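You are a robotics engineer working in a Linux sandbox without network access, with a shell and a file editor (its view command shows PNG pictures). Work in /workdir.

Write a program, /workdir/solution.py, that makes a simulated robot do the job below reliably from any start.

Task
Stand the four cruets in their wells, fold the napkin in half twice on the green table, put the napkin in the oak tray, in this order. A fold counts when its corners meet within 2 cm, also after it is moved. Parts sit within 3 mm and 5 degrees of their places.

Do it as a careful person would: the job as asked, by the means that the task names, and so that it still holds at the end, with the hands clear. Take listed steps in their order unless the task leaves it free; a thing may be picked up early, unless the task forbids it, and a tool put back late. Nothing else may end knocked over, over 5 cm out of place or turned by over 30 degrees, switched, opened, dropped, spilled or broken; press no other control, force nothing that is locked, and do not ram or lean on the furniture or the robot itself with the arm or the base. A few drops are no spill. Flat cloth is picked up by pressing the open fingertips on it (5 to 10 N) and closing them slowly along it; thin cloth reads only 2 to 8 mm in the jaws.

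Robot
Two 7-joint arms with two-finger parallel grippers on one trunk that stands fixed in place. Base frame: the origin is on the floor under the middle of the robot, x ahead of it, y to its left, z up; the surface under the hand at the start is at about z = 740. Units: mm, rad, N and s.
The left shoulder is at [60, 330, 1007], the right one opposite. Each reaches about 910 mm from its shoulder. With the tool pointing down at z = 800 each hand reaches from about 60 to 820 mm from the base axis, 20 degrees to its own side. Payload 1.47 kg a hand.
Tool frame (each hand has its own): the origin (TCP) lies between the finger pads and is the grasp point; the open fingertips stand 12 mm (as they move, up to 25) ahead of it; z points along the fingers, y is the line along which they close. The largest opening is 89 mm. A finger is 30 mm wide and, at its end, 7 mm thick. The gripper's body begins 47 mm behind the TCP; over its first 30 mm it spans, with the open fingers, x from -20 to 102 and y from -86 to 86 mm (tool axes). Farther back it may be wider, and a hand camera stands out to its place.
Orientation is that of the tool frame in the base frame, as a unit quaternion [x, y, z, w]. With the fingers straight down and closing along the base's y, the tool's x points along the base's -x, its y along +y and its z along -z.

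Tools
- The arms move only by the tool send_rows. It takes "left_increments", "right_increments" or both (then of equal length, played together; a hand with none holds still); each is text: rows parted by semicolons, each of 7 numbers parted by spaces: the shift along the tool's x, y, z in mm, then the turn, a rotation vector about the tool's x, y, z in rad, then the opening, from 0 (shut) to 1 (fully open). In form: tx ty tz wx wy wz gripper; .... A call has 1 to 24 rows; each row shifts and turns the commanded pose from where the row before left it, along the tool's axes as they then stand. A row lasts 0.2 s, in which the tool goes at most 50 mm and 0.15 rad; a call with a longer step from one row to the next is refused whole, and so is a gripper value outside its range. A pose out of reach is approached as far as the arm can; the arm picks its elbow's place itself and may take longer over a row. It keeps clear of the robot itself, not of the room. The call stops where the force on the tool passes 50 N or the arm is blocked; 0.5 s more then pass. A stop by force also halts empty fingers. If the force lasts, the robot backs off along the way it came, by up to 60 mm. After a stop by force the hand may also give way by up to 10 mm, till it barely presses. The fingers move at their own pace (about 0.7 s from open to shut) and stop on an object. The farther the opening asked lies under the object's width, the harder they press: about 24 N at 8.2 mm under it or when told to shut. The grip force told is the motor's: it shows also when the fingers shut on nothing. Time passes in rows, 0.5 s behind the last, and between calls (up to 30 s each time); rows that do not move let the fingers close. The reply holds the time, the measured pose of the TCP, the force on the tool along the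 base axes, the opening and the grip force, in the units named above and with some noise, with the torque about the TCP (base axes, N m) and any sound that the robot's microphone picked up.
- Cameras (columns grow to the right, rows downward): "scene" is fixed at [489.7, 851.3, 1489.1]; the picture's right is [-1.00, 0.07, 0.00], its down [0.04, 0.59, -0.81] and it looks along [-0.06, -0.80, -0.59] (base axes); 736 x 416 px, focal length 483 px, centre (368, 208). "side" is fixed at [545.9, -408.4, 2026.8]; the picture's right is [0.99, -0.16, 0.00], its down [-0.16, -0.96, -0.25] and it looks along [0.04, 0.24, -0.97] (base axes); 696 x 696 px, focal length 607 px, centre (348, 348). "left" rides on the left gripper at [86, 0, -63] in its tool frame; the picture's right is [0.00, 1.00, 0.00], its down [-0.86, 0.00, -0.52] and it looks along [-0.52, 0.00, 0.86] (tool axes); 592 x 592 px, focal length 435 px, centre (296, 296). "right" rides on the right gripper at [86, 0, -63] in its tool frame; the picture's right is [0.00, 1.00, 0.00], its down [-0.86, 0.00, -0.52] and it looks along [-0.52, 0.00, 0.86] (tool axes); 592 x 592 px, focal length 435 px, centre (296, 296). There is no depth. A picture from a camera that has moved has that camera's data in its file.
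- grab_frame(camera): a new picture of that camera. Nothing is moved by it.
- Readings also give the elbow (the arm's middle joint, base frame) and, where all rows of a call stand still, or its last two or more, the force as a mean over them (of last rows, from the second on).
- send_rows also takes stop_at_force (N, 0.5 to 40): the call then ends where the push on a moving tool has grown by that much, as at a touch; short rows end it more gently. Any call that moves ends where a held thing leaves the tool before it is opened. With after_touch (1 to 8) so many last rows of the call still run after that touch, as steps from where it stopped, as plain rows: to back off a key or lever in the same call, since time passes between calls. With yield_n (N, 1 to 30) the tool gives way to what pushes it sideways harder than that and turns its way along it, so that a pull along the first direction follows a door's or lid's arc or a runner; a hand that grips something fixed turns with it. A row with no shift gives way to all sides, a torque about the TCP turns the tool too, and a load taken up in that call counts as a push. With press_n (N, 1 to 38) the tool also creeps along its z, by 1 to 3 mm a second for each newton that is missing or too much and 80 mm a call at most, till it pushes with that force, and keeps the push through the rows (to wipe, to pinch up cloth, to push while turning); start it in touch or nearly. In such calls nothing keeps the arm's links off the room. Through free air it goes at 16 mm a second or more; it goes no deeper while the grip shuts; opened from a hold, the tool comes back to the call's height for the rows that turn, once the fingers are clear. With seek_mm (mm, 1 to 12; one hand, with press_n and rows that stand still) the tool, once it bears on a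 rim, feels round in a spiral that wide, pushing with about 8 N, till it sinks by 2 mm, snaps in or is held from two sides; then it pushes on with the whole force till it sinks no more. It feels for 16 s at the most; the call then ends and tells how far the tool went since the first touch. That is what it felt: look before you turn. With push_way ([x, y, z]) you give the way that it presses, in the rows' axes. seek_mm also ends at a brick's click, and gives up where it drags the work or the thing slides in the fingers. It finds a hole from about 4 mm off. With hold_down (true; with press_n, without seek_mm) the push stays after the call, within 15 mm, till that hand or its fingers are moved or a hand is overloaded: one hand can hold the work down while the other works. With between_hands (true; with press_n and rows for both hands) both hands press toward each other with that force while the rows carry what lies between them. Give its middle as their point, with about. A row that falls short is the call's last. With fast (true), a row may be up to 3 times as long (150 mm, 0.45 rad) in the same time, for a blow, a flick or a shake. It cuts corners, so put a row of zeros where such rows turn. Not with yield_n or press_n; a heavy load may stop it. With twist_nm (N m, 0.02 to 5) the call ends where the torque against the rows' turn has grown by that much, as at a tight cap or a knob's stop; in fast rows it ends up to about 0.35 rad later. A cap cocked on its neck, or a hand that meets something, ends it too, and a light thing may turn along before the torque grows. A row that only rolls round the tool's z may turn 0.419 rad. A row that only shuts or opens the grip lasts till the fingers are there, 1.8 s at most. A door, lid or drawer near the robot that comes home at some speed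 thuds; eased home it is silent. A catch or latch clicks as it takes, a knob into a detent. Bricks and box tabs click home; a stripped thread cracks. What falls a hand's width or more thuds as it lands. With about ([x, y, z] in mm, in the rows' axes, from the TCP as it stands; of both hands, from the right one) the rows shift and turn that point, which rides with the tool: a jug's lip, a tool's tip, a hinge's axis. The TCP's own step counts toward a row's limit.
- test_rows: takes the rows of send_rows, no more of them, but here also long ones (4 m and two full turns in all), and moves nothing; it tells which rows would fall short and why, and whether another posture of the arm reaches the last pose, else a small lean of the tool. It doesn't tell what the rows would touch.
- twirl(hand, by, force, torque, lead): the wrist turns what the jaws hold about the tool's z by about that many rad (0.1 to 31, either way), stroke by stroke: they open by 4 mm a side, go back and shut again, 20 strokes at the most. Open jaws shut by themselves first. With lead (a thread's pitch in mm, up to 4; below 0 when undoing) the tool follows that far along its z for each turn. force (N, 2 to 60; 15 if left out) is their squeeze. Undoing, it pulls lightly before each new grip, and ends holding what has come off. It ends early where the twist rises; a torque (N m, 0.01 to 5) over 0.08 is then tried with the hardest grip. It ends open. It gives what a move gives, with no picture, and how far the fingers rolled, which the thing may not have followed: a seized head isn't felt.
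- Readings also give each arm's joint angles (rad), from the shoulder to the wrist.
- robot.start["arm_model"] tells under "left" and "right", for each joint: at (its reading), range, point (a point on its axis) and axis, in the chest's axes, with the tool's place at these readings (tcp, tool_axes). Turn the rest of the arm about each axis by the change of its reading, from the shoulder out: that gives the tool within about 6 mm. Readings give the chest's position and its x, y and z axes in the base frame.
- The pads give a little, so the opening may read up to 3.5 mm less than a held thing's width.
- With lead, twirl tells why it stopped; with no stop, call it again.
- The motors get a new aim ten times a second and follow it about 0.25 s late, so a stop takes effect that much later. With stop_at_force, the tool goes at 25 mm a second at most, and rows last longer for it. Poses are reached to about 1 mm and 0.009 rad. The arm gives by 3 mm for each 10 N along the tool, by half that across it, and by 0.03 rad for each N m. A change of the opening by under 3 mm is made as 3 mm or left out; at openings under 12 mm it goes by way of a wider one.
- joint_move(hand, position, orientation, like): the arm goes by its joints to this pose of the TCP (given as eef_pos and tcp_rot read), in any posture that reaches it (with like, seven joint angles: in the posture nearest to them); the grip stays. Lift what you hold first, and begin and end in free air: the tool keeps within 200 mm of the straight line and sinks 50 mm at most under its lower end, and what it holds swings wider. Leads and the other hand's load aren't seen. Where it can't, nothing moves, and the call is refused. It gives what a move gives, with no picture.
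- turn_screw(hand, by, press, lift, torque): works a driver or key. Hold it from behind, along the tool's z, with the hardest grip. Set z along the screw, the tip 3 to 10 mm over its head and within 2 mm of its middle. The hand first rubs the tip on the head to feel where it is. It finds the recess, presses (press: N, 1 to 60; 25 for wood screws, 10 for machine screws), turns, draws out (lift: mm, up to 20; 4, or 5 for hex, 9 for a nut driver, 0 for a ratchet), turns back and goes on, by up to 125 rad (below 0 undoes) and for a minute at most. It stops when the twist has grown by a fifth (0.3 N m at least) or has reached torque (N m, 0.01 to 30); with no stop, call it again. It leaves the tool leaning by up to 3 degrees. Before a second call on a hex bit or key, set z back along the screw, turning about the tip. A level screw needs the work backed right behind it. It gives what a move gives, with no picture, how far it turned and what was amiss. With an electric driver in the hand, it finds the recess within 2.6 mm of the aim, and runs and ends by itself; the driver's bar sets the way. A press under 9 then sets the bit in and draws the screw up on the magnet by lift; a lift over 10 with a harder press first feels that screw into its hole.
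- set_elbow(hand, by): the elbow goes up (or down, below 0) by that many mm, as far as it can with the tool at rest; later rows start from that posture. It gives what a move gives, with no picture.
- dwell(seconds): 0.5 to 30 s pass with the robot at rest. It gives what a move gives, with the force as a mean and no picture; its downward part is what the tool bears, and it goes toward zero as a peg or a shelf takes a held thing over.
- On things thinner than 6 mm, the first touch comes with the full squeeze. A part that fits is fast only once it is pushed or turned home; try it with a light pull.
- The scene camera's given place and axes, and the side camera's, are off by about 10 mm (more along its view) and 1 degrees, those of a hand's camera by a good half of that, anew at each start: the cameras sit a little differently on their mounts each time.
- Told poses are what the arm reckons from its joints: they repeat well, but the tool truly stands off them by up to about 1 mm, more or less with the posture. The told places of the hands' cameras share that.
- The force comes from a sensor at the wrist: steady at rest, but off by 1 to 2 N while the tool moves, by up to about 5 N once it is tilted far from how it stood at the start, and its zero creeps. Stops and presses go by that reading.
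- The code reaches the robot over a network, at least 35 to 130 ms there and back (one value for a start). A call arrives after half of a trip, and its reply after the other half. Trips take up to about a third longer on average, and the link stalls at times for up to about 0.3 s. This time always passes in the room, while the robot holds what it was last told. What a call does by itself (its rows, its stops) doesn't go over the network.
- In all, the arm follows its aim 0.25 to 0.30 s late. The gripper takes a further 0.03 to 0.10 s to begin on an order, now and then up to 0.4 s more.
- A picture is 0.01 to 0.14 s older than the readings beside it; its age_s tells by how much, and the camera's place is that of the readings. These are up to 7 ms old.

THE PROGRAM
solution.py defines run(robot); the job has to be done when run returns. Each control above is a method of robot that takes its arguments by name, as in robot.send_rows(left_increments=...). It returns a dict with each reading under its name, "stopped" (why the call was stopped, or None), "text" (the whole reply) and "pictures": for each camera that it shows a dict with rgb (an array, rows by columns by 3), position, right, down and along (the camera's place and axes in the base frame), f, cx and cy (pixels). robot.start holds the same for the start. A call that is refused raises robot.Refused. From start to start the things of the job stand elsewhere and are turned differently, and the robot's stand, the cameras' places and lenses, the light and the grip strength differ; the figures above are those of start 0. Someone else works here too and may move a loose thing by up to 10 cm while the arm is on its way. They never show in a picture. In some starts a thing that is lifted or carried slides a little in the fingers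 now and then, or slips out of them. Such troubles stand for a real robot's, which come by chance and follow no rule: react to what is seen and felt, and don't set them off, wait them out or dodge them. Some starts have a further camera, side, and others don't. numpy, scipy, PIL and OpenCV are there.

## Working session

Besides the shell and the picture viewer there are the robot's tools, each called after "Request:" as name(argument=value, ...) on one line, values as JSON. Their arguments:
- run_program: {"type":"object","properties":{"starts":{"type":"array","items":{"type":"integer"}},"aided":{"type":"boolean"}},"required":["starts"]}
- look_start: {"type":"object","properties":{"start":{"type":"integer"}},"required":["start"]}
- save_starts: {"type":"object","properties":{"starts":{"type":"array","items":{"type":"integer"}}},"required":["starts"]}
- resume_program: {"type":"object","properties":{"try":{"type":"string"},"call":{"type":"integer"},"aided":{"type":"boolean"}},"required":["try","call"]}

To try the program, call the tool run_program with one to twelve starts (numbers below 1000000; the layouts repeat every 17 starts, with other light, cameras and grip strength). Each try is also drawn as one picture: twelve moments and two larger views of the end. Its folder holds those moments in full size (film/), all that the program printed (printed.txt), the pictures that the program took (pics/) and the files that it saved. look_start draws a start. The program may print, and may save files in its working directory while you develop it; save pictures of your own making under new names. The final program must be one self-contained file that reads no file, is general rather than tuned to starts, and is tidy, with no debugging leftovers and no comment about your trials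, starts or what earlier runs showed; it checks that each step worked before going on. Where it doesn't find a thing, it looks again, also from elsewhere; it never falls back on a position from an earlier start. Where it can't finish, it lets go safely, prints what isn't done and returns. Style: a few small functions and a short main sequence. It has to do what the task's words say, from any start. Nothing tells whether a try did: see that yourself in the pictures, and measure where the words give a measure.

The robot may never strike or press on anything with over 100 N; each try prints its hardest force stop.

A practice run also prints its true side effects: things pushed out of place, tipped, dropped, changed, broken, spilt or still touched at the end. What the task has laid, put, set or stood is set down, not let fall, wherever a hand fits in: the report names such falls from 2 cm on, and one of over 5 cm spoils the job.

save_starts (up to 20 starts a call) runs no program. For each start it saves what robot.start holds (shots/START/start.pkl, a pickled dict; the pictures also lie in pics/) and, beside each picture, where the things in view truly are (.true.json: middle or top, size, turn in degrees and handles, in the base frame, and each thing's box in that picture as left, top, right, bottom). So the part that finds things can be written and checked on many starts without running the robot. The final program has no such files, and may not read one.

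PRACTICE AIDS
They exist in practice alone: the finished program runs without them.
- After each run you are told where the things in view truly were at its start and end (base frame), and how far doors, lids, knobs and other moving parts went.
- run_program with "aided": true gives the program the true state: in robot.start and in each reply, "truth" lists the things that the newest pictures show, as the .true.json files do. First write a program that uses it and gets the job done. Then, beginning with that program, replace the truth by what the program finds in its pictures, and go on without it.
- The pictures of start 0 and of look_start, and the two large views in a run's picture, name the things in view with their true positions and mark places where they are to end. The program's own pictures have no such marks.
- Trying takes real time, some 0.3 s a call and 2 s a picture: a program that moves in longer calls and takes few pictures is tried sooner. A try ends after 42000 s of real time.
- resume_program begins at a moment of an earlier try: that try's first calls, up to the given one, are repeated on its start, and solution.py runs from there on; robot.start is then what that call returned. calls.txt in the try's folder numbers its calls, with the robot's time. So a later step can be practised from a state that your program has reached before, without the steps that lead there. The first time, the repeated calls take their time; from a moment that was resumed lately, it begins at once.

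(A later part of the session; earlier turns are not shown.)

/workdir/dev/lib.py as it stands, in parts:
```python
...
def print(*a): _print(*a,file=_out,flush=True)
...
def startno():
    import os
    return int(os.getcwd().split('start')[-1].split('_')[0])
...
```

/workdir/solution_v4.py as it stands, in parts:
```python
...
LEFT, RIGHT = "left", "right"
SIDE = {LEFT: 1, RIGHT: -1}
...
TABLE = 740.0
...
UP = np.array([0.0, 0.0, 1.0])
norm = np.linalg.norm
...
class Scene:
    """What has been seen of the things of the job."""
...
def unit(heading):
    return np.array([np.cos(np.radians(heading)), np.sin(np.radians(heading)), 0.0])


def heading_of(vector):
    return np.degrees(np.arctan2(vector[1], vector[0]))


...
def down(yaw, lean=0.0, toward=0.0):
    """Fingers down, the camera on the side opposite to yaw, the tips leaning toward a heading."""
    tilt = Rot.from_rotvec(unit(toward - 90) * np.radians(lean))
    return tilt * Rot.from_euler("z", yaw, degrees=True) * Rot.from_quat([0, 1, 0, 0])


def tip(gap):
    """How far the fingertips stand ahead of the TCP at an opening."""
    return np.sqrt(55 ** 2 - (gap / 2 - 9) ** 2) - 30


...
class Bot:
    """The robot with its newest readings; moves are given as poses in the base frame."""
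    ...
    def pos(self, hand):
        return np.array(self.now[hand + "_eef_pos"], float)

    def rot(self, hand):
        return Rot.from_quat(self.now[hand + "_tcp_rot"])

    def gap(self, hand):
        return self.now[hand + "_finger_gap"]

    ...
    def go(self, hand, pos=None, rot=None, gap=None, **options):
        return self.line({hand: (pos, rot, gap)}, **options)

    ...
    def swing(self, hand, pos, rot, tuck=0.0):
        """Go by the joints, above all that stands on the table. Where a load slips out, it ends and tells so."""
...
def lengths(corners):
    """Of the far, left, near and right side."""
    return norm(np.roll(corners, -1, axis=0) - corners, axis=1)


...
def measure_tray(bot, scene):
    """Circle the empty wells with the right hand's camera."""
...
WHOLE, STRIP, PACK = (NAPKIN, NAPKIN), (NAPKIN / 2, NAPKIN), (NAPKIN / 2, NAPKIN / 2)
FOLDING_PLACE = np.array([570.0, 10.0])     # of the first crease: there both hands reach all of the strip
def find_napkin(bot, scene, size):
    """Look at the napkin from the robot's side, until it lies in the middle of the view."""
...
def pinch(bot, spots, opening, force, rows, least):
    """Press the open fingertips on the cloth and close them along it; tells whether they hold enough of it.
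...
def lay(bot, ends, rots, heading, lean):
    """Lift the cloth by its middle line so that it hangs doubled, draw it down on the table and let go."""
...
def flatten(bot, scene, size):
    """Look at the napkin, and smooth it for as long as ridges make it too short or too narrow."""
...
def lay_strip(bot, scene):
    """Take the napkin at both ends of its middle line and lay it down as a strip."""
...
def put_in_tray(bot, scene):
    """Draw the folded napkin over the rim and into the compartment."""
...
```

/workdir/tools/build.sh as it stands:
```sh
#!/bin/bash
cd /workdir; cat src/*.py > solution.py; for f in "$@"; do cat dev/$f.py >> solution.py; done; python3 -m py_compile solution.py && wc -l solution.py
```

```bash
cd /workdir && for f in 4 6 8 25 26; do echo "#### e$f"; cat dev/e$f.py | cut -c1-200 | head -70; done | cut -c1-200 | head -190
```

```text
#### e4
def run(robot):
    k=startno()//17
    V=dict(op=[42,48,54,60,70,80][k%6],inset=[12,30][k//6%2],lean=25,lean0=0,op2=[54,60,48,42,66,80][k%6],x2=[85,72][k//6%2],d3=[48,36,60][k%3],out3=[8,8,8,20][k%4])
    print(V)
    b=Bot(robot); FR,FL,NL,NR=b.nap('start'); u,v,a=axes(FR,FL,NL,NR); tray=np.array(b.thing('oak tray')['centre'])
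    posture(b,'right',[480,-200,950],-90); posture(b,'left',[480,200,950],90,0.0)
    Y={'left':90,'right':-90}
    P={'left':flat((FL+NL)/2-v*V['inset']),'right':flat((FR+NR)/2+v*V['inset'])}
    pinch2(b,{h:(P[h],down(a+Y[h]),0*UP) for h in P},V['op'])
    b.snap('left','right'); b.nap('pinched')
    hang=172-V['op']/2; w=np.linalg.norm(P['left']-P['right'])+4
    b.go({h:(b.pose(h)[0]+UP*(hang+20),None,None) for h in P},step=30); b.say('up',*P); b.snap('left'); b.nap('up')
    end=np.array([550,tray[1]+335,TABLE])
    paths={h:laypath(end+unit(Y[h])*w/2,0,Y[h],hang,V['lean'],V['lean0'],n=12) for h in P}
    b.go({h:(paths[h][0][0],paths[h][0][1],None) for h in P},step=30)
    b.play({h:paths[h][1:] for h in P}); b.say('laid',*P)
    b.go({h:(b.pose(h)[0]+UP*6,None,24) for h in P})
    b.go({h:(b.pose(h)[0]+UP*60+unit(0)*35,None,None) for h in P},step=30)
    b.go({'left':([400,420,1000],down(90),None),'right':(end+[-10,0,230],down(-180),None)})
    b.snap('right'); c=b.nap('fold1'); print('RES1',spread(c))
    if max(np.linalg.norm(c[0]-c[3]),np.linalg.norm(c[1]-c[2]))>40: return
    Rr,Ll=(c[0]+c[3])/2,(c[1]+c[2])/2; v=flat(Ll-Rr,0); v/=np.linalg.norm(v); u=np.cross(v,UP); a=np.degrees(np.arctan2(u[1],u[0]))
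    p=flat((Rr+Ll)/2+u*(167-V['x2']))
    h='right'
    pinch2(b,{h:(p+UP*2,down(a-180),0*UP)},V['op2']); b.snap('right'); b.nap('pinched2')
    hang=172-V['op2']/2
    b.go({h:(b.pose(h)[0]+UP*(hang+20),None,None)},step=30); b.say('up',h); b.snap('right'); b.nap('up2')
    end=p+unit(90)*40
    path=laypath(end,90,-180,hang,V['lean'],V['lean0'],14,n=12)
    b.go({h:(path[0][0],path[0][1],None)},step=30)
    b.play({h:path[1:]}); b.say('laid',h); b.snap('right'); b.nap('laid2')
    b.go({h:(b.pose(h)[0]+UP*6,None,28)})
    b.go({h:(b.pose(h)[0]+UP*60+unit(90)*35,None,None)},step=30)
    b.go({h:(end+[20,-60,150],down(-180),GAP)})
    pic=b.snap('right')[0]; c=b.nap('fold2'); print('RES2',spread(c))
    if max(np.linalg.norm(p-q) for p in c for q in c)>40: return
    pts=blue_points(pic,746); mid=c[:,0].mean()+83
    crease=np.percentile(pts[abs(pts[:,0]-mid)<20,1],99.7)+(c[:,1].min()-np.percentile(pts[pts[:,0]<mid-50,1],0.3))
    print('crease',crease,'len',crease-c[:,1].mean())
    op=V['d3']+V['out3']
    pinch2(b,{h:(np.array([mid,crease-V['d3']+op/2,TABLE+4]),down(-180),-unit(90)*op/2)},op); b.snap('right'); b.nap('pinched3')
    hang=168-V['d3']
    b.go({h:(b.pose(h)[0]+UP*(hang+70),None,None)},step=30); b.say('up',h); b.snap('right'); b.nap('up3')
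    end=np.array([tray[0]-36,tray[1]-84+hang,748])
    path=laypath(end,90,-180,hang+10,10,0,8,n=12)
    b.go({h:(path[0][0]+UP*30,path[0][1],None)},step=30)
    b.play({h:path}); b.say('laid',h); b.snap('right'); b.nap('laid3')
    b.go({h:(b.pose(h)[0]+UP*4+unit(90)*14,None,40)},step=5)
    b.go({h:(b.pose(h)[0]+UP*160+unit(90)*10,down(-180),None)},step=30)
    b.snap('right'); c=b.nap('tray'); print('RES3',spread(c))
def blue_points(pic,z):
    im=pic['rgb'].astype(float); m=(im[...,2]>im[...,1]*1.08)&(im[...,2]>im[...,0]*1.25)&(im[...,2]>60)
    n,lab,st,_=cv2.connectedComponentsWithStats(m.astype(np.uint8)); m=lab==1+np.argmax(st[1:,4])
    vv,uu=np.nonzero(m); d=np.outer((uu-pic['cx'])/pic['f'],pic['right'])+np.outer((vv-pic['cy'])/pic['f'],pic['down'])+pic['along']
    return pic['position']+d*((z-pic['position'][2])/d[:,2])[:,None]
#### e6
def laypath2(end,head,yaw,lean,hang=156,endz=10,n=12):
    d=unit(head); out=[]
    for t in np.linspace(0,1,n+1):
        z=np.interp(t,[0,0.4,0.92,1],[hang+6,hang-16,endz+5,endz]); x=np.interp(t,[0,0.4,0.92,1],[-235,-135,-14,0])
        R=down(yaw,lean*max(0,t-0.3)/0.7,head+180)
        out.append((end+d*x+UP*z-R.apply([0,0,25]),R,0))
    return out
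def lay(b,ends,head,Y,lean,hang=156):
    paths={h:laypath2(ends[h],head,Y[h],lean,hang) for h in ends}
    b.go({h:(paths[h][0][0]+UP*14,paths[h][0][1],None) for h in ends},step=30); b.say('start',*ends)
    b.play(paths); b.say('laid',*ends)
    b.go({h:(b.pose(h)[0]+UP*3,None,24) for h in ends})
    if lean<15: b.go({h:(b.pose(h)[0]+unit(head)*30+UP*3,None,None) for h in ends},step=10)
    b.go({h:(b.pose(h)[0]+UP*60+unit(head)*35,None,None) for h in ends},step=30)
def run(robot):
    k=startno()//17-40
    V=dict(w2=136,force=[10,15,22][k%3],op2=[44,56][k//3%2],double=k//6%2,lean2=[0,15][k%2],d3=[30,24][k//2%2],out3=20,lean1=25)
    print(V)
    b=Bot(robot); FR,FL,NL,NR=b.nap('start'); u,v,a=axes(FR,FL,NL,NR); tray=[np.array(t['top'])+[36,0,0] for t in b.truth if t['name']=='oak tray' and 'top' in t][0]
    posture(b,'right',[480,-150,950],-90,0); posture(b,'left',[480,200,950],90,0.0)
    Y={'left':90,'right':-90}
    P={'left':flat((FL+NL)/2-v*24),'right':flat((FR+NR)/2+v*24)}
    pinch2(b,{h:(P[h],down(a+Y[h]),0*UP) for h in P},46); b.nap('pinched')
    w=np.linalg.norm(P['left']-P['right'])+4
    b.go({h:(b.pose(h)[0]+UP*176,None,None) for h in P},step=30)
    end=np.array([570,10,TABLE])
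    lay(b,{h:end+unit(Y[h])*w/2 for h in P},0,Y,V['lean1'])
    b.go({'left':([480,330,950],down(90),None),'right':([400,10,980],down(0),None)})
    b.snap('right'); c=b.nap('fold1'); print('RES1',spread(c))
    if max(np.linalg.norm(c[0]-c[3]),np.linalg.norm(c[1]-c[2]))>30: return
    Rr,Ll=(c[0]+c[3])/2,(c[1]+c[2])/2; v=flat(Ll-Rr,0); v/=np.linalg.norm(v); u=np.cross(v,UP); a=np.degrees(np.arctan2(u[1],u[0]))
    p=flat((Rr+Ll)/2+u*83)+UP*2
    P={'left':p+u*V['w2']/2,'right':p-u*V['w2']/2}; Y={'left':180,'right':0}
    b.jm('right',P['right']+UP*130,down(a),[0.1,0.2,0.7,2.05,-0.15,0.93,-2.25])
    b.jm('left',P['left']+[30,150,160],down(a+180),[-0.4,1.1,1.55,1.6,-1.15,1.5,1.2]); b.say('posture',*P)
    b.go({'left':(P['left']+UP*130,None,None)})
    pinch2(b,{h:(P[h],down(a+Y[h]),0*UP) for h in P},V['op2'],force=V['force']); b.snap('right'); b.nap('pinched2')
    if V['double']:
        b.go({h:(b.pose(h)[0]+UP*25,None,None) for h in P}); b.go({h:(b.pose(h)[0]-UP*21,None,None) for h in P})
        b.grip(P,[40]); b.play({h:[(*b.pose(h),40/GAP)]*2 for h in P},press_n=V['force'])
        b.play({h:[(*b.pose(h),g/GAP) for g in np.linspace(32,0,5)] for h in P},press_n=V['force']); b.say('closed',*P); b.nap('pinched2b')
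    b.snap('right')
    b.go({h:(b.pose(h)[0]+UP*176,None,None) for h in P},step=30); b.say('up',*P); b.snap('right'); b.nap('up2')
    end=np.array([p[0],-30,TABLE])
    lay(b,{h:end+unit(Y[h]+180)*(V['w2']+2)/2 for h in P},-90,Y,V['lean2'],145 if V['double'] else 156)
    b.go({'left':([560,330,950],down(180),None),'right':([400,-60,950],down(0),None)})
    b.jm('right',[p[0]+10,50,930],down(-180),[0.7,0.2,0,2.0,0,0.9,0.7])
    pic=b.snap('right')[0]; c=b.nap('fold2'); print('RES2',spread(c))
    if max(np.linalg.norm(p-q) for p in c for q in c)>40: return
    pts=blue_points(pic,746); mid=c[:,0].mean()+83
    crease=np.percentile(pts[abs(pts[:,0]-mid)<20,1],0.3)+(c[:,1].max()-np.percentile(pts[pts[:,0]<mid-50,1],99.7))
    print('crease',crease,'len',c[:,1].mean()-crease)
    op=V['d3']+V['out3']; h='right'
    pinch2(b,{h:(np.array([mid,crease+V['d3']-op/2,TABLE+4]),down(-180),unit(90)*op/2)},op,force=V['force']); b.snap('right'); b.nap('pinched3')
    p0=b.pose(h)[0]; gx=tray[0]-36; rim=tray[1]+120
    for q in ([p0[0],p0[1]-10,790],[gx,min(p0[1]-30,rim+70),830],[gx,rim-60,830],[gx,tray[1]-62,790]): b.go({h:(q,None,None)},step=20); b.say('drag',h)
    b.snap('right'); b.nap('laid3')
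    b.go({h:(b.pose(h)[0]+unit(-90)*10,None,30)},step=5)
    b.go({h:(b.pose(h)[0]+unit(-90)*15+UP*40,None,None)},step=10)
    b.go({h:([gx+20,tray[1],930],None,GAP)},step=30)
    b.snap('right'); c=b.nap('tray'); print('RES3',spread(c),c.mean(0)-[gx,tray[1],0])
def blue_points(pic,z):
    im=pic['rgb'].astype(float); m=(im[...,2]>im[...,1]*1.08)&(im[...,2]>im[...,0]*1.25)&(im[...,2]>60)
    n,lab,st,_=cv2.connectedComponentsWithStats(m.astype(np.uint8)); m=lab==1+np.argmax(st[1:,4])
    vv,uu=np.nonzero(m); d=np.outer((uu-pic['cx'])/pic['f'],pic['right'])+np.outer((vv-pic['cy'])/pic['f'],pic['down'])+pic['along']
    return pic['position']+d*((z-pic['position'][2])/d[:,2])[:,None]
#### e8
def laypath2(end,head,yaw,lean,hang=156,endz=10,n=12):
    d=unit(head); out=[]
    for t in np.linspace(0,1,n+1):
        z=np.interp(t,[0,0.4,0.92,1],[hang+6,hang-16,endz+5,endz]); x=np.interp(t,[0,0.4,0.92,1],[-235,-135,-14,0])
        R=down(yaw,lean*max(0,t-0.3)/0.7,head+180)
        out.append((end+d*x+UP*z-R.apply([0,0,25]),R,0))
    return out
def lay(b,ends,head,Y,lean):
    paths={h:laypath2(ends[h],head,Y[h],lean) for h in ends}
    b.go({h:(paths[h][0][0]+UP*14,paths[h][0][1],None) for h in ends},step=30); b.say('start',*ends)
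    b.play(paths); b.say('laid',*ends)
    b.go({h:(b.pose(h)[0]+UP*3,None,24) for h in ends})
    if lean<15: b.go({h:(b.pose(h)[0]+unit(head)*30+UP*3,None,None) for h in ends},step=10)
    b.go({h:(b.pose(h)[0]+UP*60+unit(head)*35,None,None) for h in ends},step=30)
def run(robot):
    k=startno()//17-80
    V=dict(w2=134,steps=[1,3,9][k%3],force=[14,19][k//3%2],op2=[50,55][k//6%2],back=5,lean2=15,d3=30,out3=20,lean1=25)
    print(V)
    b=Bot(robot); FR,FL,NL,NR=b.nap('start'); u,v,a=axes(FR,FL,NL,NR); tray=[np.array(t['top'])+[36,0,0] for t in b.truth if t['name']=='oak tray' and 'top' in t][0]
    posture(b,'right',[480,-150,950],-90,0); posture(b,'left',[480,200,950],90,0.0)
    Y={'left':90,'right':-90}
    P={'left':flat((FL+NL)/2-v*24),'right':flat((FR+NR)/2+v*24)}
    pinch2(b,{h:(P[h],down(a+Y[h]),0*UP) for h in P},46); b.nap('pinched')
    w=np.linalg.norm(P['left']-P['right'])+4
    b.go({h:(b.pose(h)[0]+UP*176,None,None) for h in P},step=30)
    end=np.array([570,10,TABLE])
    lay(b,{h:end+unit(Y[h])*w/2 for h in P},0,Y,V['lean1'])
    b.go({'left':([480,330,950],down(90),None),'right':([400,10,980],down(0),None)})
    b.snap('right'); c=b.nap('fold1'); print('RES1',spread(c))
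    if max(np.linalg.norm(c[0]-c[3]),np.linalg.norm(c[1]-c[2]))>30: return
    Rr,Ll=(c[0]+c[3])/2,(c[1]+c[2])/2; v=flat(Ll-Rr,0); v/=np.linalg.norm(v); u=np.cross(v,UP); a=np.degrees(np.arctan2(u[1],u[0]))
    p=flat((Rr+Ll)/2+u*83)+UP*2
    P={'left':p+u*V['w2']/2,'right':p-u*V['w2']/2}; Y={'left':180,'right':0}
    b.jm('left',P['left']+[30,200,190],down(a+180),[-0.6,1.0,1.5,1.7,-1.05,1.5,0.9])
    b.jm('right',P['right']+UP*130,down(a),[0.1,0.2,0.7,2.05,-0.15,0.93,-2.25])
    b.go({'left':(P['left']+UP*130,None,None)})
    op=V['op2']; F=V['force']
    for i in range(6):
        b.go({h:(P[h]+UP*(tip(op)+14),down(a+Y[h]),op) for h in P},step=30); b.go({h:(P[h]+UP*(tip(op)+1),down(a+Y[h]),op) for h in P})
        if i: b.snap('right'); c=b.nap('flat')
        b.play({h:[(*b.pose(h),op/GAP)]*3 for h in P},press_n=F); t0=b.r['time_s']
        b.play({h:[(*b.pose(h),g/GAP) for g in np.linspace(op,0,V['steps']+1)[1:]] for h in P},press_n=F); t1=b.r['time_s']; g1=[b.r[h+'_finger_gap'] for h in P]
        firm(b,P,5); b.snap('right'); c2=b.nap('pinched2'); d=(c2-c)
        print('TRY dt %.0f'%(t1-t0),'gap',g1,[b.r[h+'_finger_gap'] for h in P],'dy',(d@v).round().astype(int)*[1,-1,-1,1],'dx',(d@u).round().astype(int),'top',b.thing('napkin')['top_z'],'before %.0f %
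        if i>=2 and min(b.r[h+'_finger_gap'] for h in P)>2.5 or i==3: break
        b.play({h:[(*b.pose(h),g/GAP) for g in (op/3,op*2/3,op)] for h in P},press_n=min(F,12))
    b.go({h:(b.pose(h)[0]+UP*176,None,None) for h in P},step=30); b.say('up',*P); b.snap('right'); b.nap('up2')
    end=np.array([p[0],-30,TABLE])
    lay(b,{h:end+unit(Y[h]+180)*(V['w2']+2)/2 for h in P},-90,Y,V['lean2'])
    b.go({'left':([560,330,950],down(180),None),'right':([400,-60,950],down(0),None)})
    b.jm('right',[p[0]+10,50,930],down(-180),[1.5,0.73,-1.12,1.54,0.67,1.3,0.3])
    pic=b.snap('right')[0]; c=b.nap('fold2'); print('RES2',spread(c))
    if max(np.linalg.norm(p-q) for p in c for q in c)>40: return
    pts=blue_points(pic,746); mid=c[:,0].mean()+83
    crease=np.percentile(pts[abs(pts[:,0]-mid)<20,1],0.3)+(c[:,1].max()-np.percentile(pts[pts[:,0]<mid-50,1],99.7))
    print('crease',crease,'len',c[:,1].mean()-crease)
    op=V['d3']+V['out3']; h='right'
    pinch2(b,{h:(np.array([mid,crease+V['d3']-op/2,TABLE+4]),down(-180),unit(90)*op/2)},op,force=12); firm(b,[h],V['back']); b.snap('right'); b.nap('pinched3')
    p0=b.pose(h)[0]; gx=tray[0]-36; rim=tray[1]+120
    for q in ([p0[0],p0[1]-10,790],[gx,min(p0[1]-30,rim+70),830],[gx,rim-60,830],[gx,tray[1]-62,790]): b.go({h:(q,None,None)},step=20); b.say('drag',h)
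    b.snap('right'); b.nap('laid3')
    b.go({h:(b.pose(h)[0]+unit(-90)*10,None,30)},step=5)
    b.go({h:(b.pose(h)[0]+unit(-90)*15+UP*40,None,None)},step=10)
    b.go({h:([gx+20,tray[1],930],None,GAP)},step=30)
    b.say('drag',h); b.snap('right'); c=b.nap('tray'); print('RES3',spread(c),c.mean(0)-[gx,tray[1],0])
def blue_points(pic,z):
```

```bash
cd /workdir && ls runs | awk -F_ '{print $1}' | uniq -c | tr '\n' ';' | tr -s ' '; echo; cat runs/039_start3540/log.txt | cut -c1-170 | head -30; ls runs/051_start3611/pics | tail -32 | tr '\n' ' '
```

```text
 1 002; 1 003; 1 004; 3 005; 4 006; 12 007; 12 008; 12 009; 12 010; 12 011; 12 012; 12 013; 8 014; 12 015; 12 016; 12 017; 12 018; 12 019; 8 020; 8 021; 2 022; 6 023; 6 024; 12 025; 1 026; 1 027; 1 028; 1 029; 12 030; 12 031; 10 033; 12 034; 1 035; 1 036; 1 037; 1 038; 12 039; 12 040; 12 041; 12 042; 1 043; 1 044; 12 045; 1 046; 12 047; 1 048; 1 049; 1 050; 12 051; 1 052; 1 053; 1 054; 1 055; 1 056; 1 057;
11 t13 find_tray [ 556.  -334.4    0.4] [-4.  -4.4  0.4]
26 t32 measure_tray [ 560.1 -329.9   -0.2] [ 0.1  0.1 -0.2] [ 0.8 -6.7 -7.   3.6  0.1 -9.2]
V miss
31 t39 spot_cloth [[763, -120], [690, 201], [362, 129], [432, -193]] [329. 336. 330. 339.] 0.84 TRUE pairs 339 335 all 475 top 752 [[766, -120], [689, 205], [362, 130], [
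41 t73 squeeze ('r', 1.9, 19.1) ('l', 1.9, 18.0)
48 t83 spot_cloth [[754, -124], [682, 199], [371, 133], [438, -194]] [332. 318. 334. 324.] 0.84 TRUE pairs 319 318 all 465 top 757 [[755, -127], [681, 201], [370, 134], [
60 t102 smooth SM
66 t110 spot_cloth [[762, -133], [695, 197], [367, 138], [429, -192]] [336. 333. 335. 338.] 1.00 TRUE pairs 337 336 all 480 top 743 [[763, -133], [698, 197], [367, 138], 
75 t138 squeeze ('r', 1.9, 20.7) ('l', 1.9, 21.3)
86 t157 spot_cloth [[607, -159], [606, 178], [440, 181], [438, -162]] [336. 166. 343. 169.] 0.97 TRUE pairs 5 6 all 342 top 743 [[442, -162], [440, 174], [439, 180], [440
86 t157 is_neat True
101 t199 squeeze ('l', 3.5, 20.8) ('r', 3.5, 20.7)
112 t217 spot_cloth [[606, -153], [612, 168], [444, 175], [438, -149]] [322. 168. 325. 169.] 0.96 TRUE pairs 4 4 all 324 top 756 [[439, -150], [446, 170], [444, 174], [43
123 t234 smooth SM
128 t241 spot_cloth [[599, -162], [616, 175], [452, 182], [431, -158]] [338. 165. 341. 168.] 0.94 TRUE pairs 3 4 all 340 top 745 [[435, -158], [451, 178], [449, 182], [43
140 t268 squeeze ('l', 2.9, 20.6) ('r', 2.6, 20.6)
151 t284 spot_cloth [[597, -157], [625, 162], [455, 179], [435, -147]] [321. 170. 327. 163.] 0.90 TRUE pairs 10 7 all 325 top 759 [[432, -147], [462, 177], [455, 175], [4
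162 t302 smooth SM
167 t310 spot_cloth [[590, -165], [628, 169], [465, 186], [421, -153]] [337. 164. 343. 169.] 0.95 TRUE pairs 9 6 all 342 top 746 [[427, -154], [463, 180], [462, 186], [42
181 t362 squeeze ('l', 3.2, 21.2) ('r', 1.9, 17.4)
192 t378 spot_cloth [[587, -162], [631, 152], [465, 172], [424, -139]] [317. 168. 314. 165.] 0.88 TRUE pairs 8 11 all 315 top 760 [[422, -139], [463, 162], [465, 173], [4
203 t396 smooth SM
208 t401 spot_cloth [[592, -172], [626, 165], [460, 185], [433, -154]] [339. 167. 340. 161.] 0.92 TRUE pairs 7 11 all 341 top 746 [[427, -154], [459, 174], [461, 185], [4
220 t434 squeeze ('l', 3.2, 20.4) ('r', 2.6, 15.3)
231 t450 spot_cloth [[596, -165], [633, 154], [466, 177], [429, -149]] [322. 168. 327. 167.] 0.85 TRUE pairs 14 6 all 327 top 760 [[431, -150], [471, 175], [465, 175], [4
242 t468 smooth SM
247 t475 spot_cloth [[588, -173], [639, 159], [473, 183], [421, -156]] [336. 167. 344. 168.] 0.88 TRUE pairs 14 6 all 343 top 752 [[428, -157], [473, 177], [472, 183], [4
260 t509 squeeze ('l', 3.2, 20.5) ('r', 1.9, 21.2)
271 t524 spot_cloth [[584, -170], [645, 141], [481, 179], [418, -150]] [317. 168. 335. 168.] 0.86 TRUE pairs 18 7 all 333 top 757 [[427, -151], [487, 177], [480, 176], [4
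283 t542 smooth SM
213_right.json 213_right.png 216_right.json 216_right.png 221_right.json 221_right.png 246_right.json 246_right.png 273_right.json 273_right.png 290_right.json 290_right.png 315_right.json 315_right.png 331_right.json 331_right.png 357_right.json 357_right.png 374_right.json 374_right.png 399_right.json 399_right.png 415_right.json 415_right.png 444_right.json 444_right.png 460_right.json 460_right.png 487_right.json 487_right.png 503_right.json 503_right.png 
```

```bash
cd /workdir && grep -n "V=dict\|V *=" dev/e[0-9].py dev/e1[0-9].py dev/e2[0-6].py | cut -c1-260; echo; cat dev/e25.py dev/e26.py | cut -c1-200; grep -n "def spot_cloth" -B45 -A22 solution_v4.py | cut -c1-125
```

```text
dev/e2.py:3:    V=variant(robot,{0:dict(op=dict(left=56,right=45),d=dict(left=60,right=49),lean=0),
dev/e3.py:2:    V=variant(robot,{0:dict(op=56,inset=20,lean=30,lean0=0,op2=60,x2=85),
dev/e4.py:3:    V=dict(op=[42,48,54,60,70,80][k%6],inset=[12,30][k//6%2],lean=25,lean0=0,op2=[54,60,48,42,66,80][k%6],x2=[85,72][k//6%2],d3=[48,36,60][k%3],out3=[8,8,8,20][k%4])
dev/e5.py:17:    V=dict(w2=[140,128][k%2],op2=[44,50,56][k%3],lean2=[0,10,18,0][k//3%4],d3=[36,30,42][k//2%3],out3=[20,26][k%2],lean1=[25,0][k//6%2])
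dev/e6.py:17:    V=dict(w2=136,force=[10,15,22][k%3],op2=[44,56][k//3%2],double=k//6%2,lean2=[0,15][k%2],d3=[30,24][k//2%2],out3=20,lean1=25)
dev/e7.py:17:    V=dict(w2=136,force=[10,14][k//3%2],op2=[52,58,64][k%3],back=[4,9][k//6%2],lean2=[0,15][k%2],d3=[30,24][k//2%2],out3=20,lean1=25)
dev/e8.py:17:    V=dict(w2=134,steps=[1,3,9][k%3],force=[14,19][k//3%2],op2=[50,55][k//6%2],back=5,lean2=15,d3=30,out3=20,lean1=25)
dev/e26.py:10:    V=[('base',{}),('F24',dict(F=24)),('lean22',dict(lean=22)),('far10',dict(far=10)),('open64',dict(o=64)),('far14F22',dict(far=14,F=22))]



def _run(robot):
    k=[3516,3518,3521,3523,3525,3527,3528,3530,3533,3535,3538,3540].index(startno())
    bot,scene=Bot(robot),Scene(); measure_tray(bot,scene)
    dent=k%2==0
    if dent:
        t,depth,way=[(0.5,45,-70),(0.3,35,-90),(0.7,50,-60),(0.5,30,-110),(0.6,60,-90),(0.4,45,-50)][k//2]
        print('V dent',t,depth,way)
        find_napkin(bot,scene,WHOLE); fr,fl,nl,nr=scene.napkin
        p=at(nl+(fl-nl)*t+unit(-90)*10,TABLE+1)
        bot.swing(RIGHT,at(p,ALOFT),down(90+180),60)
        bear_on(bot,{RIGHT:(p,down(270))},0,5)
        bot.go(RIGHT,bot.pos(RIGHT)+unit(way)*depth,step=10,press_n=5)
        bot.go(RIGHT,at(bot.pos(RIGHT),ALOFT)); bot.grip([RIGHT],[OPEN])
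    else: print('V miss')
    real=globals()['pinch']; n={46:int(dent),48:0}
    def fake(b,sp,o,f,r,l):
        n[o]+=1
        return real(b,sp,o,f,r,{LEFT:99,RIGHT:99} if n[o]==1 else l)
    globals()['pinch']=fake
    try: fold_once(bot,scene); fold_again(bot,scene)
    except Failed as e: print('Stopped',e)


def _run(robot):
    k=[3516,3518,3521,3523,3525,3527,3528,3530,3533,3535,3538,3540].index(startno())
    bot,scene=Bot(robot),Scene(); measure_tray(bot,scene)
    flatten(bot,scene,WHOLE)
    sk=[2.5,-2.5][k//6]
    scene.napkin=scene.napkin+np.array([[sk,0,0],[-sk,0,0],[-sk,0,0],[sk,0,0]])
    if not lay_strip(bot,scene): print('V nostrip'); return
    V=[('base',{}),('F24',dict(F=24)),('lean22',dict(lean=22)),('far10',dict(far=10)),('open64',dict(o=64)),('far14F22',dict(far=14,F=22))]
    for i in range(6):
        name,v=V[(i+k)%6]
        flatten(bot,scene,STRIP)
        print('V',name)
        F,lean,fl,o=v.get('F',16),v.get('lean',14),v.get('far',0),v.get('o',48)
        far_right, far_left, near_left, near_right = scene.napkin
        yaw = heading_of(far_left + near_left - far_right - near_right) - 90
        middle, half = scene.napkin.mean(axis=0), np.mean(lengths(scene.napkin)[1::2]) / 2
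        far, near = middle + unit(yaw) * (half - 18)+UP*2.5*fl/14, middle - unit(yaw) * (half - 16.5) + UP * 2.5*lean/14
        spots = {LEFT: (far, down(yaw + 180,fl,yaw+180), 0), RIGHT: (near, down(yaw, lean, yaw), 0)}
        bot.swing(LEFT, far + [30, 200, 190], down(yaw + 180), -180)
        bot.swing(RIGHT, near + UP * 130, down(yaw), -35)
        bot.go(LEFT, far + UP * 130)
        pinch(bot, spots, o, F, 6, {LEFT: 99, RIGHT: 99})
        bot.go(LEFT, bot.pos(LEFT) + [0, 350, 30])
549-
550-
551-def stands_in(view, cruet, well):
552-    """Whether what shows above the well is this cruet, upright and sunk to the floor."""
553-    sunk = RIM - FLOOR - 2
554-    showing = replace(cruet, shoulder=cruet.shoulder - sunk, height=cruet.height - sunk)
555-    feet = grid(at(well, FLOOR + sunk), 14, 1.0).reshape(-1, 3)
556-    score = outlined(view, showing, feet)
557-    foot = feet[score.argmax()]
558-    top = edge_share(view, *around(view, foot, showing.top, showing.height, np.arange(0, 360, 18)))
559-    return min(score.max(), top) > 0.55 and norm((foot - well)[:2]) < 8
560-
561-
562-def cloth_outline(corners, z):
563-    """Points along the sides of a four-cornered piece of cloth, and their normals."""
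564-    corners = np.c_[np.reshape(corners, (4, 2)), np.full(4, z)]
565-    sides = np.roll(corners, -1, axis=0) - corners
566-    points = corners[:, None] + sides[:, None] * np.linspace(0.04, 0.96, 30)[:, None]
567-    return points.reshape(-1, 3), np.repeat(np.cross(sides, UP) / norm(sides, axis=1, keepdims=True), 30, axis=0)
568-
569-
570-def lengths(corners):
571-    """Of the far, left, near and right side."""
572-    return norm(np.roll(corners, -1, axis=0) - corners, axis=1)
573-
574-
575-def excess(corners, size):
576-    """By how much each side is longer than that of flat cloth of this size; opposite sides share a column."""
577-    return lengths(corners).reshape(2, 2) - size[::-1] + 2
578-
579-
580-def fit_cloth(view, size, z):
581-    """Corners (far right, far left, near left, near right) of blue cloth of about this size, or None;
582-    and the share of the straight lines between them that its edges follow."""
583-    def blue(colours):
584-        return np.clip(1.3 * colours[..., 2] - colours[..., 1] - 0.3 * np.median(view.image[..., 2]), -0.4, 0.3)
585-    score, (*middle, yaw) = spot_rectangle(view, blue, size, z, np.arange(-45, 45, 3))
586-    if score < 0.12:
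587-        return None, 0.0
588-    guess = [middle + (unit(yaw) * size[0] * ahead + unit(yaw + 90) * size[1] * left)[:2] / 2
589-             for ahead, left in ((1, -1), (1, 1), (-1, 1), (-1, -1))]
590-    corners, share = fit([view], lambda _, values: cloth_outline(values, z), np.ravel(guess), 12.0, (14, 8, 4, 3))
591-    return np.c_[corners.reshape(4, 2), np.full(4, z)], share
592-
593-
594:def spot_cloth(view, size, z):
595-    """The best outline of cloth that lies flat, or else is shortened by a ridge along or across it."""
596-    best = -np.inf, None, 0.0
597-    for ridge in ((0, 0), (25, 0), (0, 25)):
598-        corners, share = fit_cloth(view, np.subtract(size, ridge), z)
599-        merit = -np.inf if corners is None else share - excess(corners, size).max() / 200 - sum(ridge) / 800
600-        if merit > best[0]:
601-            best = merit, corners, share
602-    return best[1:]
603-
604-
605-# ---------------------------------------------------------------- the cruets
606-
607-GRASP = 50.0            # height of the grip above a cruet's foot
608-LYING_GRASP = 33.0      # and above the table, when it has fallen over
609-SLIDE = 10.0            # a cruet that has slid farther than this in the fingers is set down and gripped anew
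610-WELL_TUCK = 130.0       # keeps the right elbow off the wall behind the tray
611-TRAY_LOOKOUTS = PARK[RIGHT][0], (560, -130, 1100), (450, -60, 1120)
612-CRUET_LOOKOUTS = ((500, 100, 1120), 90), ((500, 400, 1100), 270)
613-SEARCH = (400, 300), (650, 300), (450, 20), (700, 20)
614-TIPPING_WRIST = np.array([345.0, -10.0, 0.0])       # above this place the right wrist can lay the hand nearly level
615-
616-
```

```bash
cd /workdir && cat > dev/e33.py <<'EOF'


_th=thickness
def _pinch2(bot,scene,inset,lean,F,take):
    far_right, far_left, near_left, near_right = scene.napkin
    yaw = heading_of(far_left + near_left - far_right - near_right) - 90
    middle, half = scene.napkin.mean(axis=0), np.mean(lengths(scene.napkin)[1::2]) / 2
    far, near = middle + unit(yaw) * (half - 18) + UP * 1.8, middle - unit(yaw) * (half - inset) + UP * 2.5*lean/14
    spots = {LEFT: (far, down(yaw + 180, 10, yaw + 180), 0), RIGHT: (near, down(yaw, lean, yaw), 0)}
    c=np.array(K['napkin']['own_corners']); u=unit(yaw)
    pro=((c[2]-c[1])@u,(c[3]-c[0])@u); edge=(c[0]+c[1])@u/2
    bot.swing(LEFT, far + [30, 200, 190], down(yaw + 180), -180)
    bot.swing(RIGHT, near + UP * 130, down(yaw), -35)
    bot.go(LEFT, far + UP * 130)
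    rec={}
    b0=globals()['bear_on']; r0=globals()['release']
    def bo(b,sp,o,f):
        b0(b,sp,o,f); rec['corner']=(b.pos(RIGHT)+b.rot(RIGHT).apply([15,0,tip(o)]))@u-edge
    def rl(b,h,a):
        rec['g']=[(b.gap(x),b.now[x+'_grasp_force']) for x in SIDE]; r0(b,h,a)
    globals()['bear_on']=bo; globals()['release']=rl
    t0=bot.now['time_s']
    held=pinch(bot, spots, 48, F, 6, {LEFT: 2.2, RIGHT: 2.9} if take else {LEFT:99,RIGHT:99})
    globals()['bear_on']=b0; globals()['release']=r0
    if held: rec['g']=[(bot.gap(x),bot.now[x+'_grasp_force']) for x in SIDE]
    print('PINCH inset',inset,'lean',lean,'F',F,'pro %.0f %.0f'%pro,'corner %.1f'%rec['corner'],rec['g'],'dt %.0f'%(bot.now['time_s']-t0))
    if held:
        crease = np.array([FOLDING_PLACE[0] - 65, middle[1] - 40, TABLE])
        ends = {hand: crease + [(norm(far - near) / 2 + 1) * SIDE[hand], 0, 0] for hand in SIDE}
        lay(bot, ends, {LEFT: down(180, 10, 180), RIGHT: down(0, lean, 0)}, -90, 15)
        scene.napkin = np.array([crease + [0, 70, 0]] * 4)
    bot.go(LEFT, bot.pos(LEFT) + [0, 350, 30])
    return held

def _run(robot):
    k=[3516,3518,3521,3523,3527,3540,3525,3528,3530,3533,3535,3538].index(startno())
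    bot,scene=Bot(robot),Scene(); measure_tray(bot,scene)
    P=[6,9][k%2]; print('V protrude',P)
    try:
        flatten(bot,scene,WHOLE)
        fr,fl,nl,nr=scene.napkin
        scene.napkin=scene.napkin+unit(heading_of(nl+nr-fl-fr))*P/2
        if not lay_strip(bot,scene): print('V nostrip'); return
        for i in range(6):
            flatten(bot,scene,STRIP)
            if _pinch2(bot,scene,[14.5,12][(i+k//2)%2],14,16,i>=2): break
        else: return
        find_napkin(bot,scene,PACK); put_in_tray(bot,scene)
    except Failed as e: print('Stopped',e)
EOF
tools/build.sh log e33; python3 - <<'EOF'
import numpy as np
from scipy.spatial.transform import Rotation as Rot
import importlib.util,sys
spec=importlib.util.spec_from_file_location('S','/workdir/solution_v4.py'); S=importlib.util.module_from_spec(spec); sys.modules['S']=S; spec.loader.exec_module(S)
r=S.down(0,14,0); print(r.apply([15,0,S.tip(48)]), r.apply([-15,0,S.tip(48)]), r.apply([0,0,S.tip(48)]))
EOF
```

```text
1324 solution.py
[-9.01078931e+00  3.66733385e-16 -2.58631804e+01] [ 2.00980825e+01  3.12167519e-16 -1.86055236e+01] [ 5.54364658e+00  3.39450452e-16 -2.22343520e+01]
```

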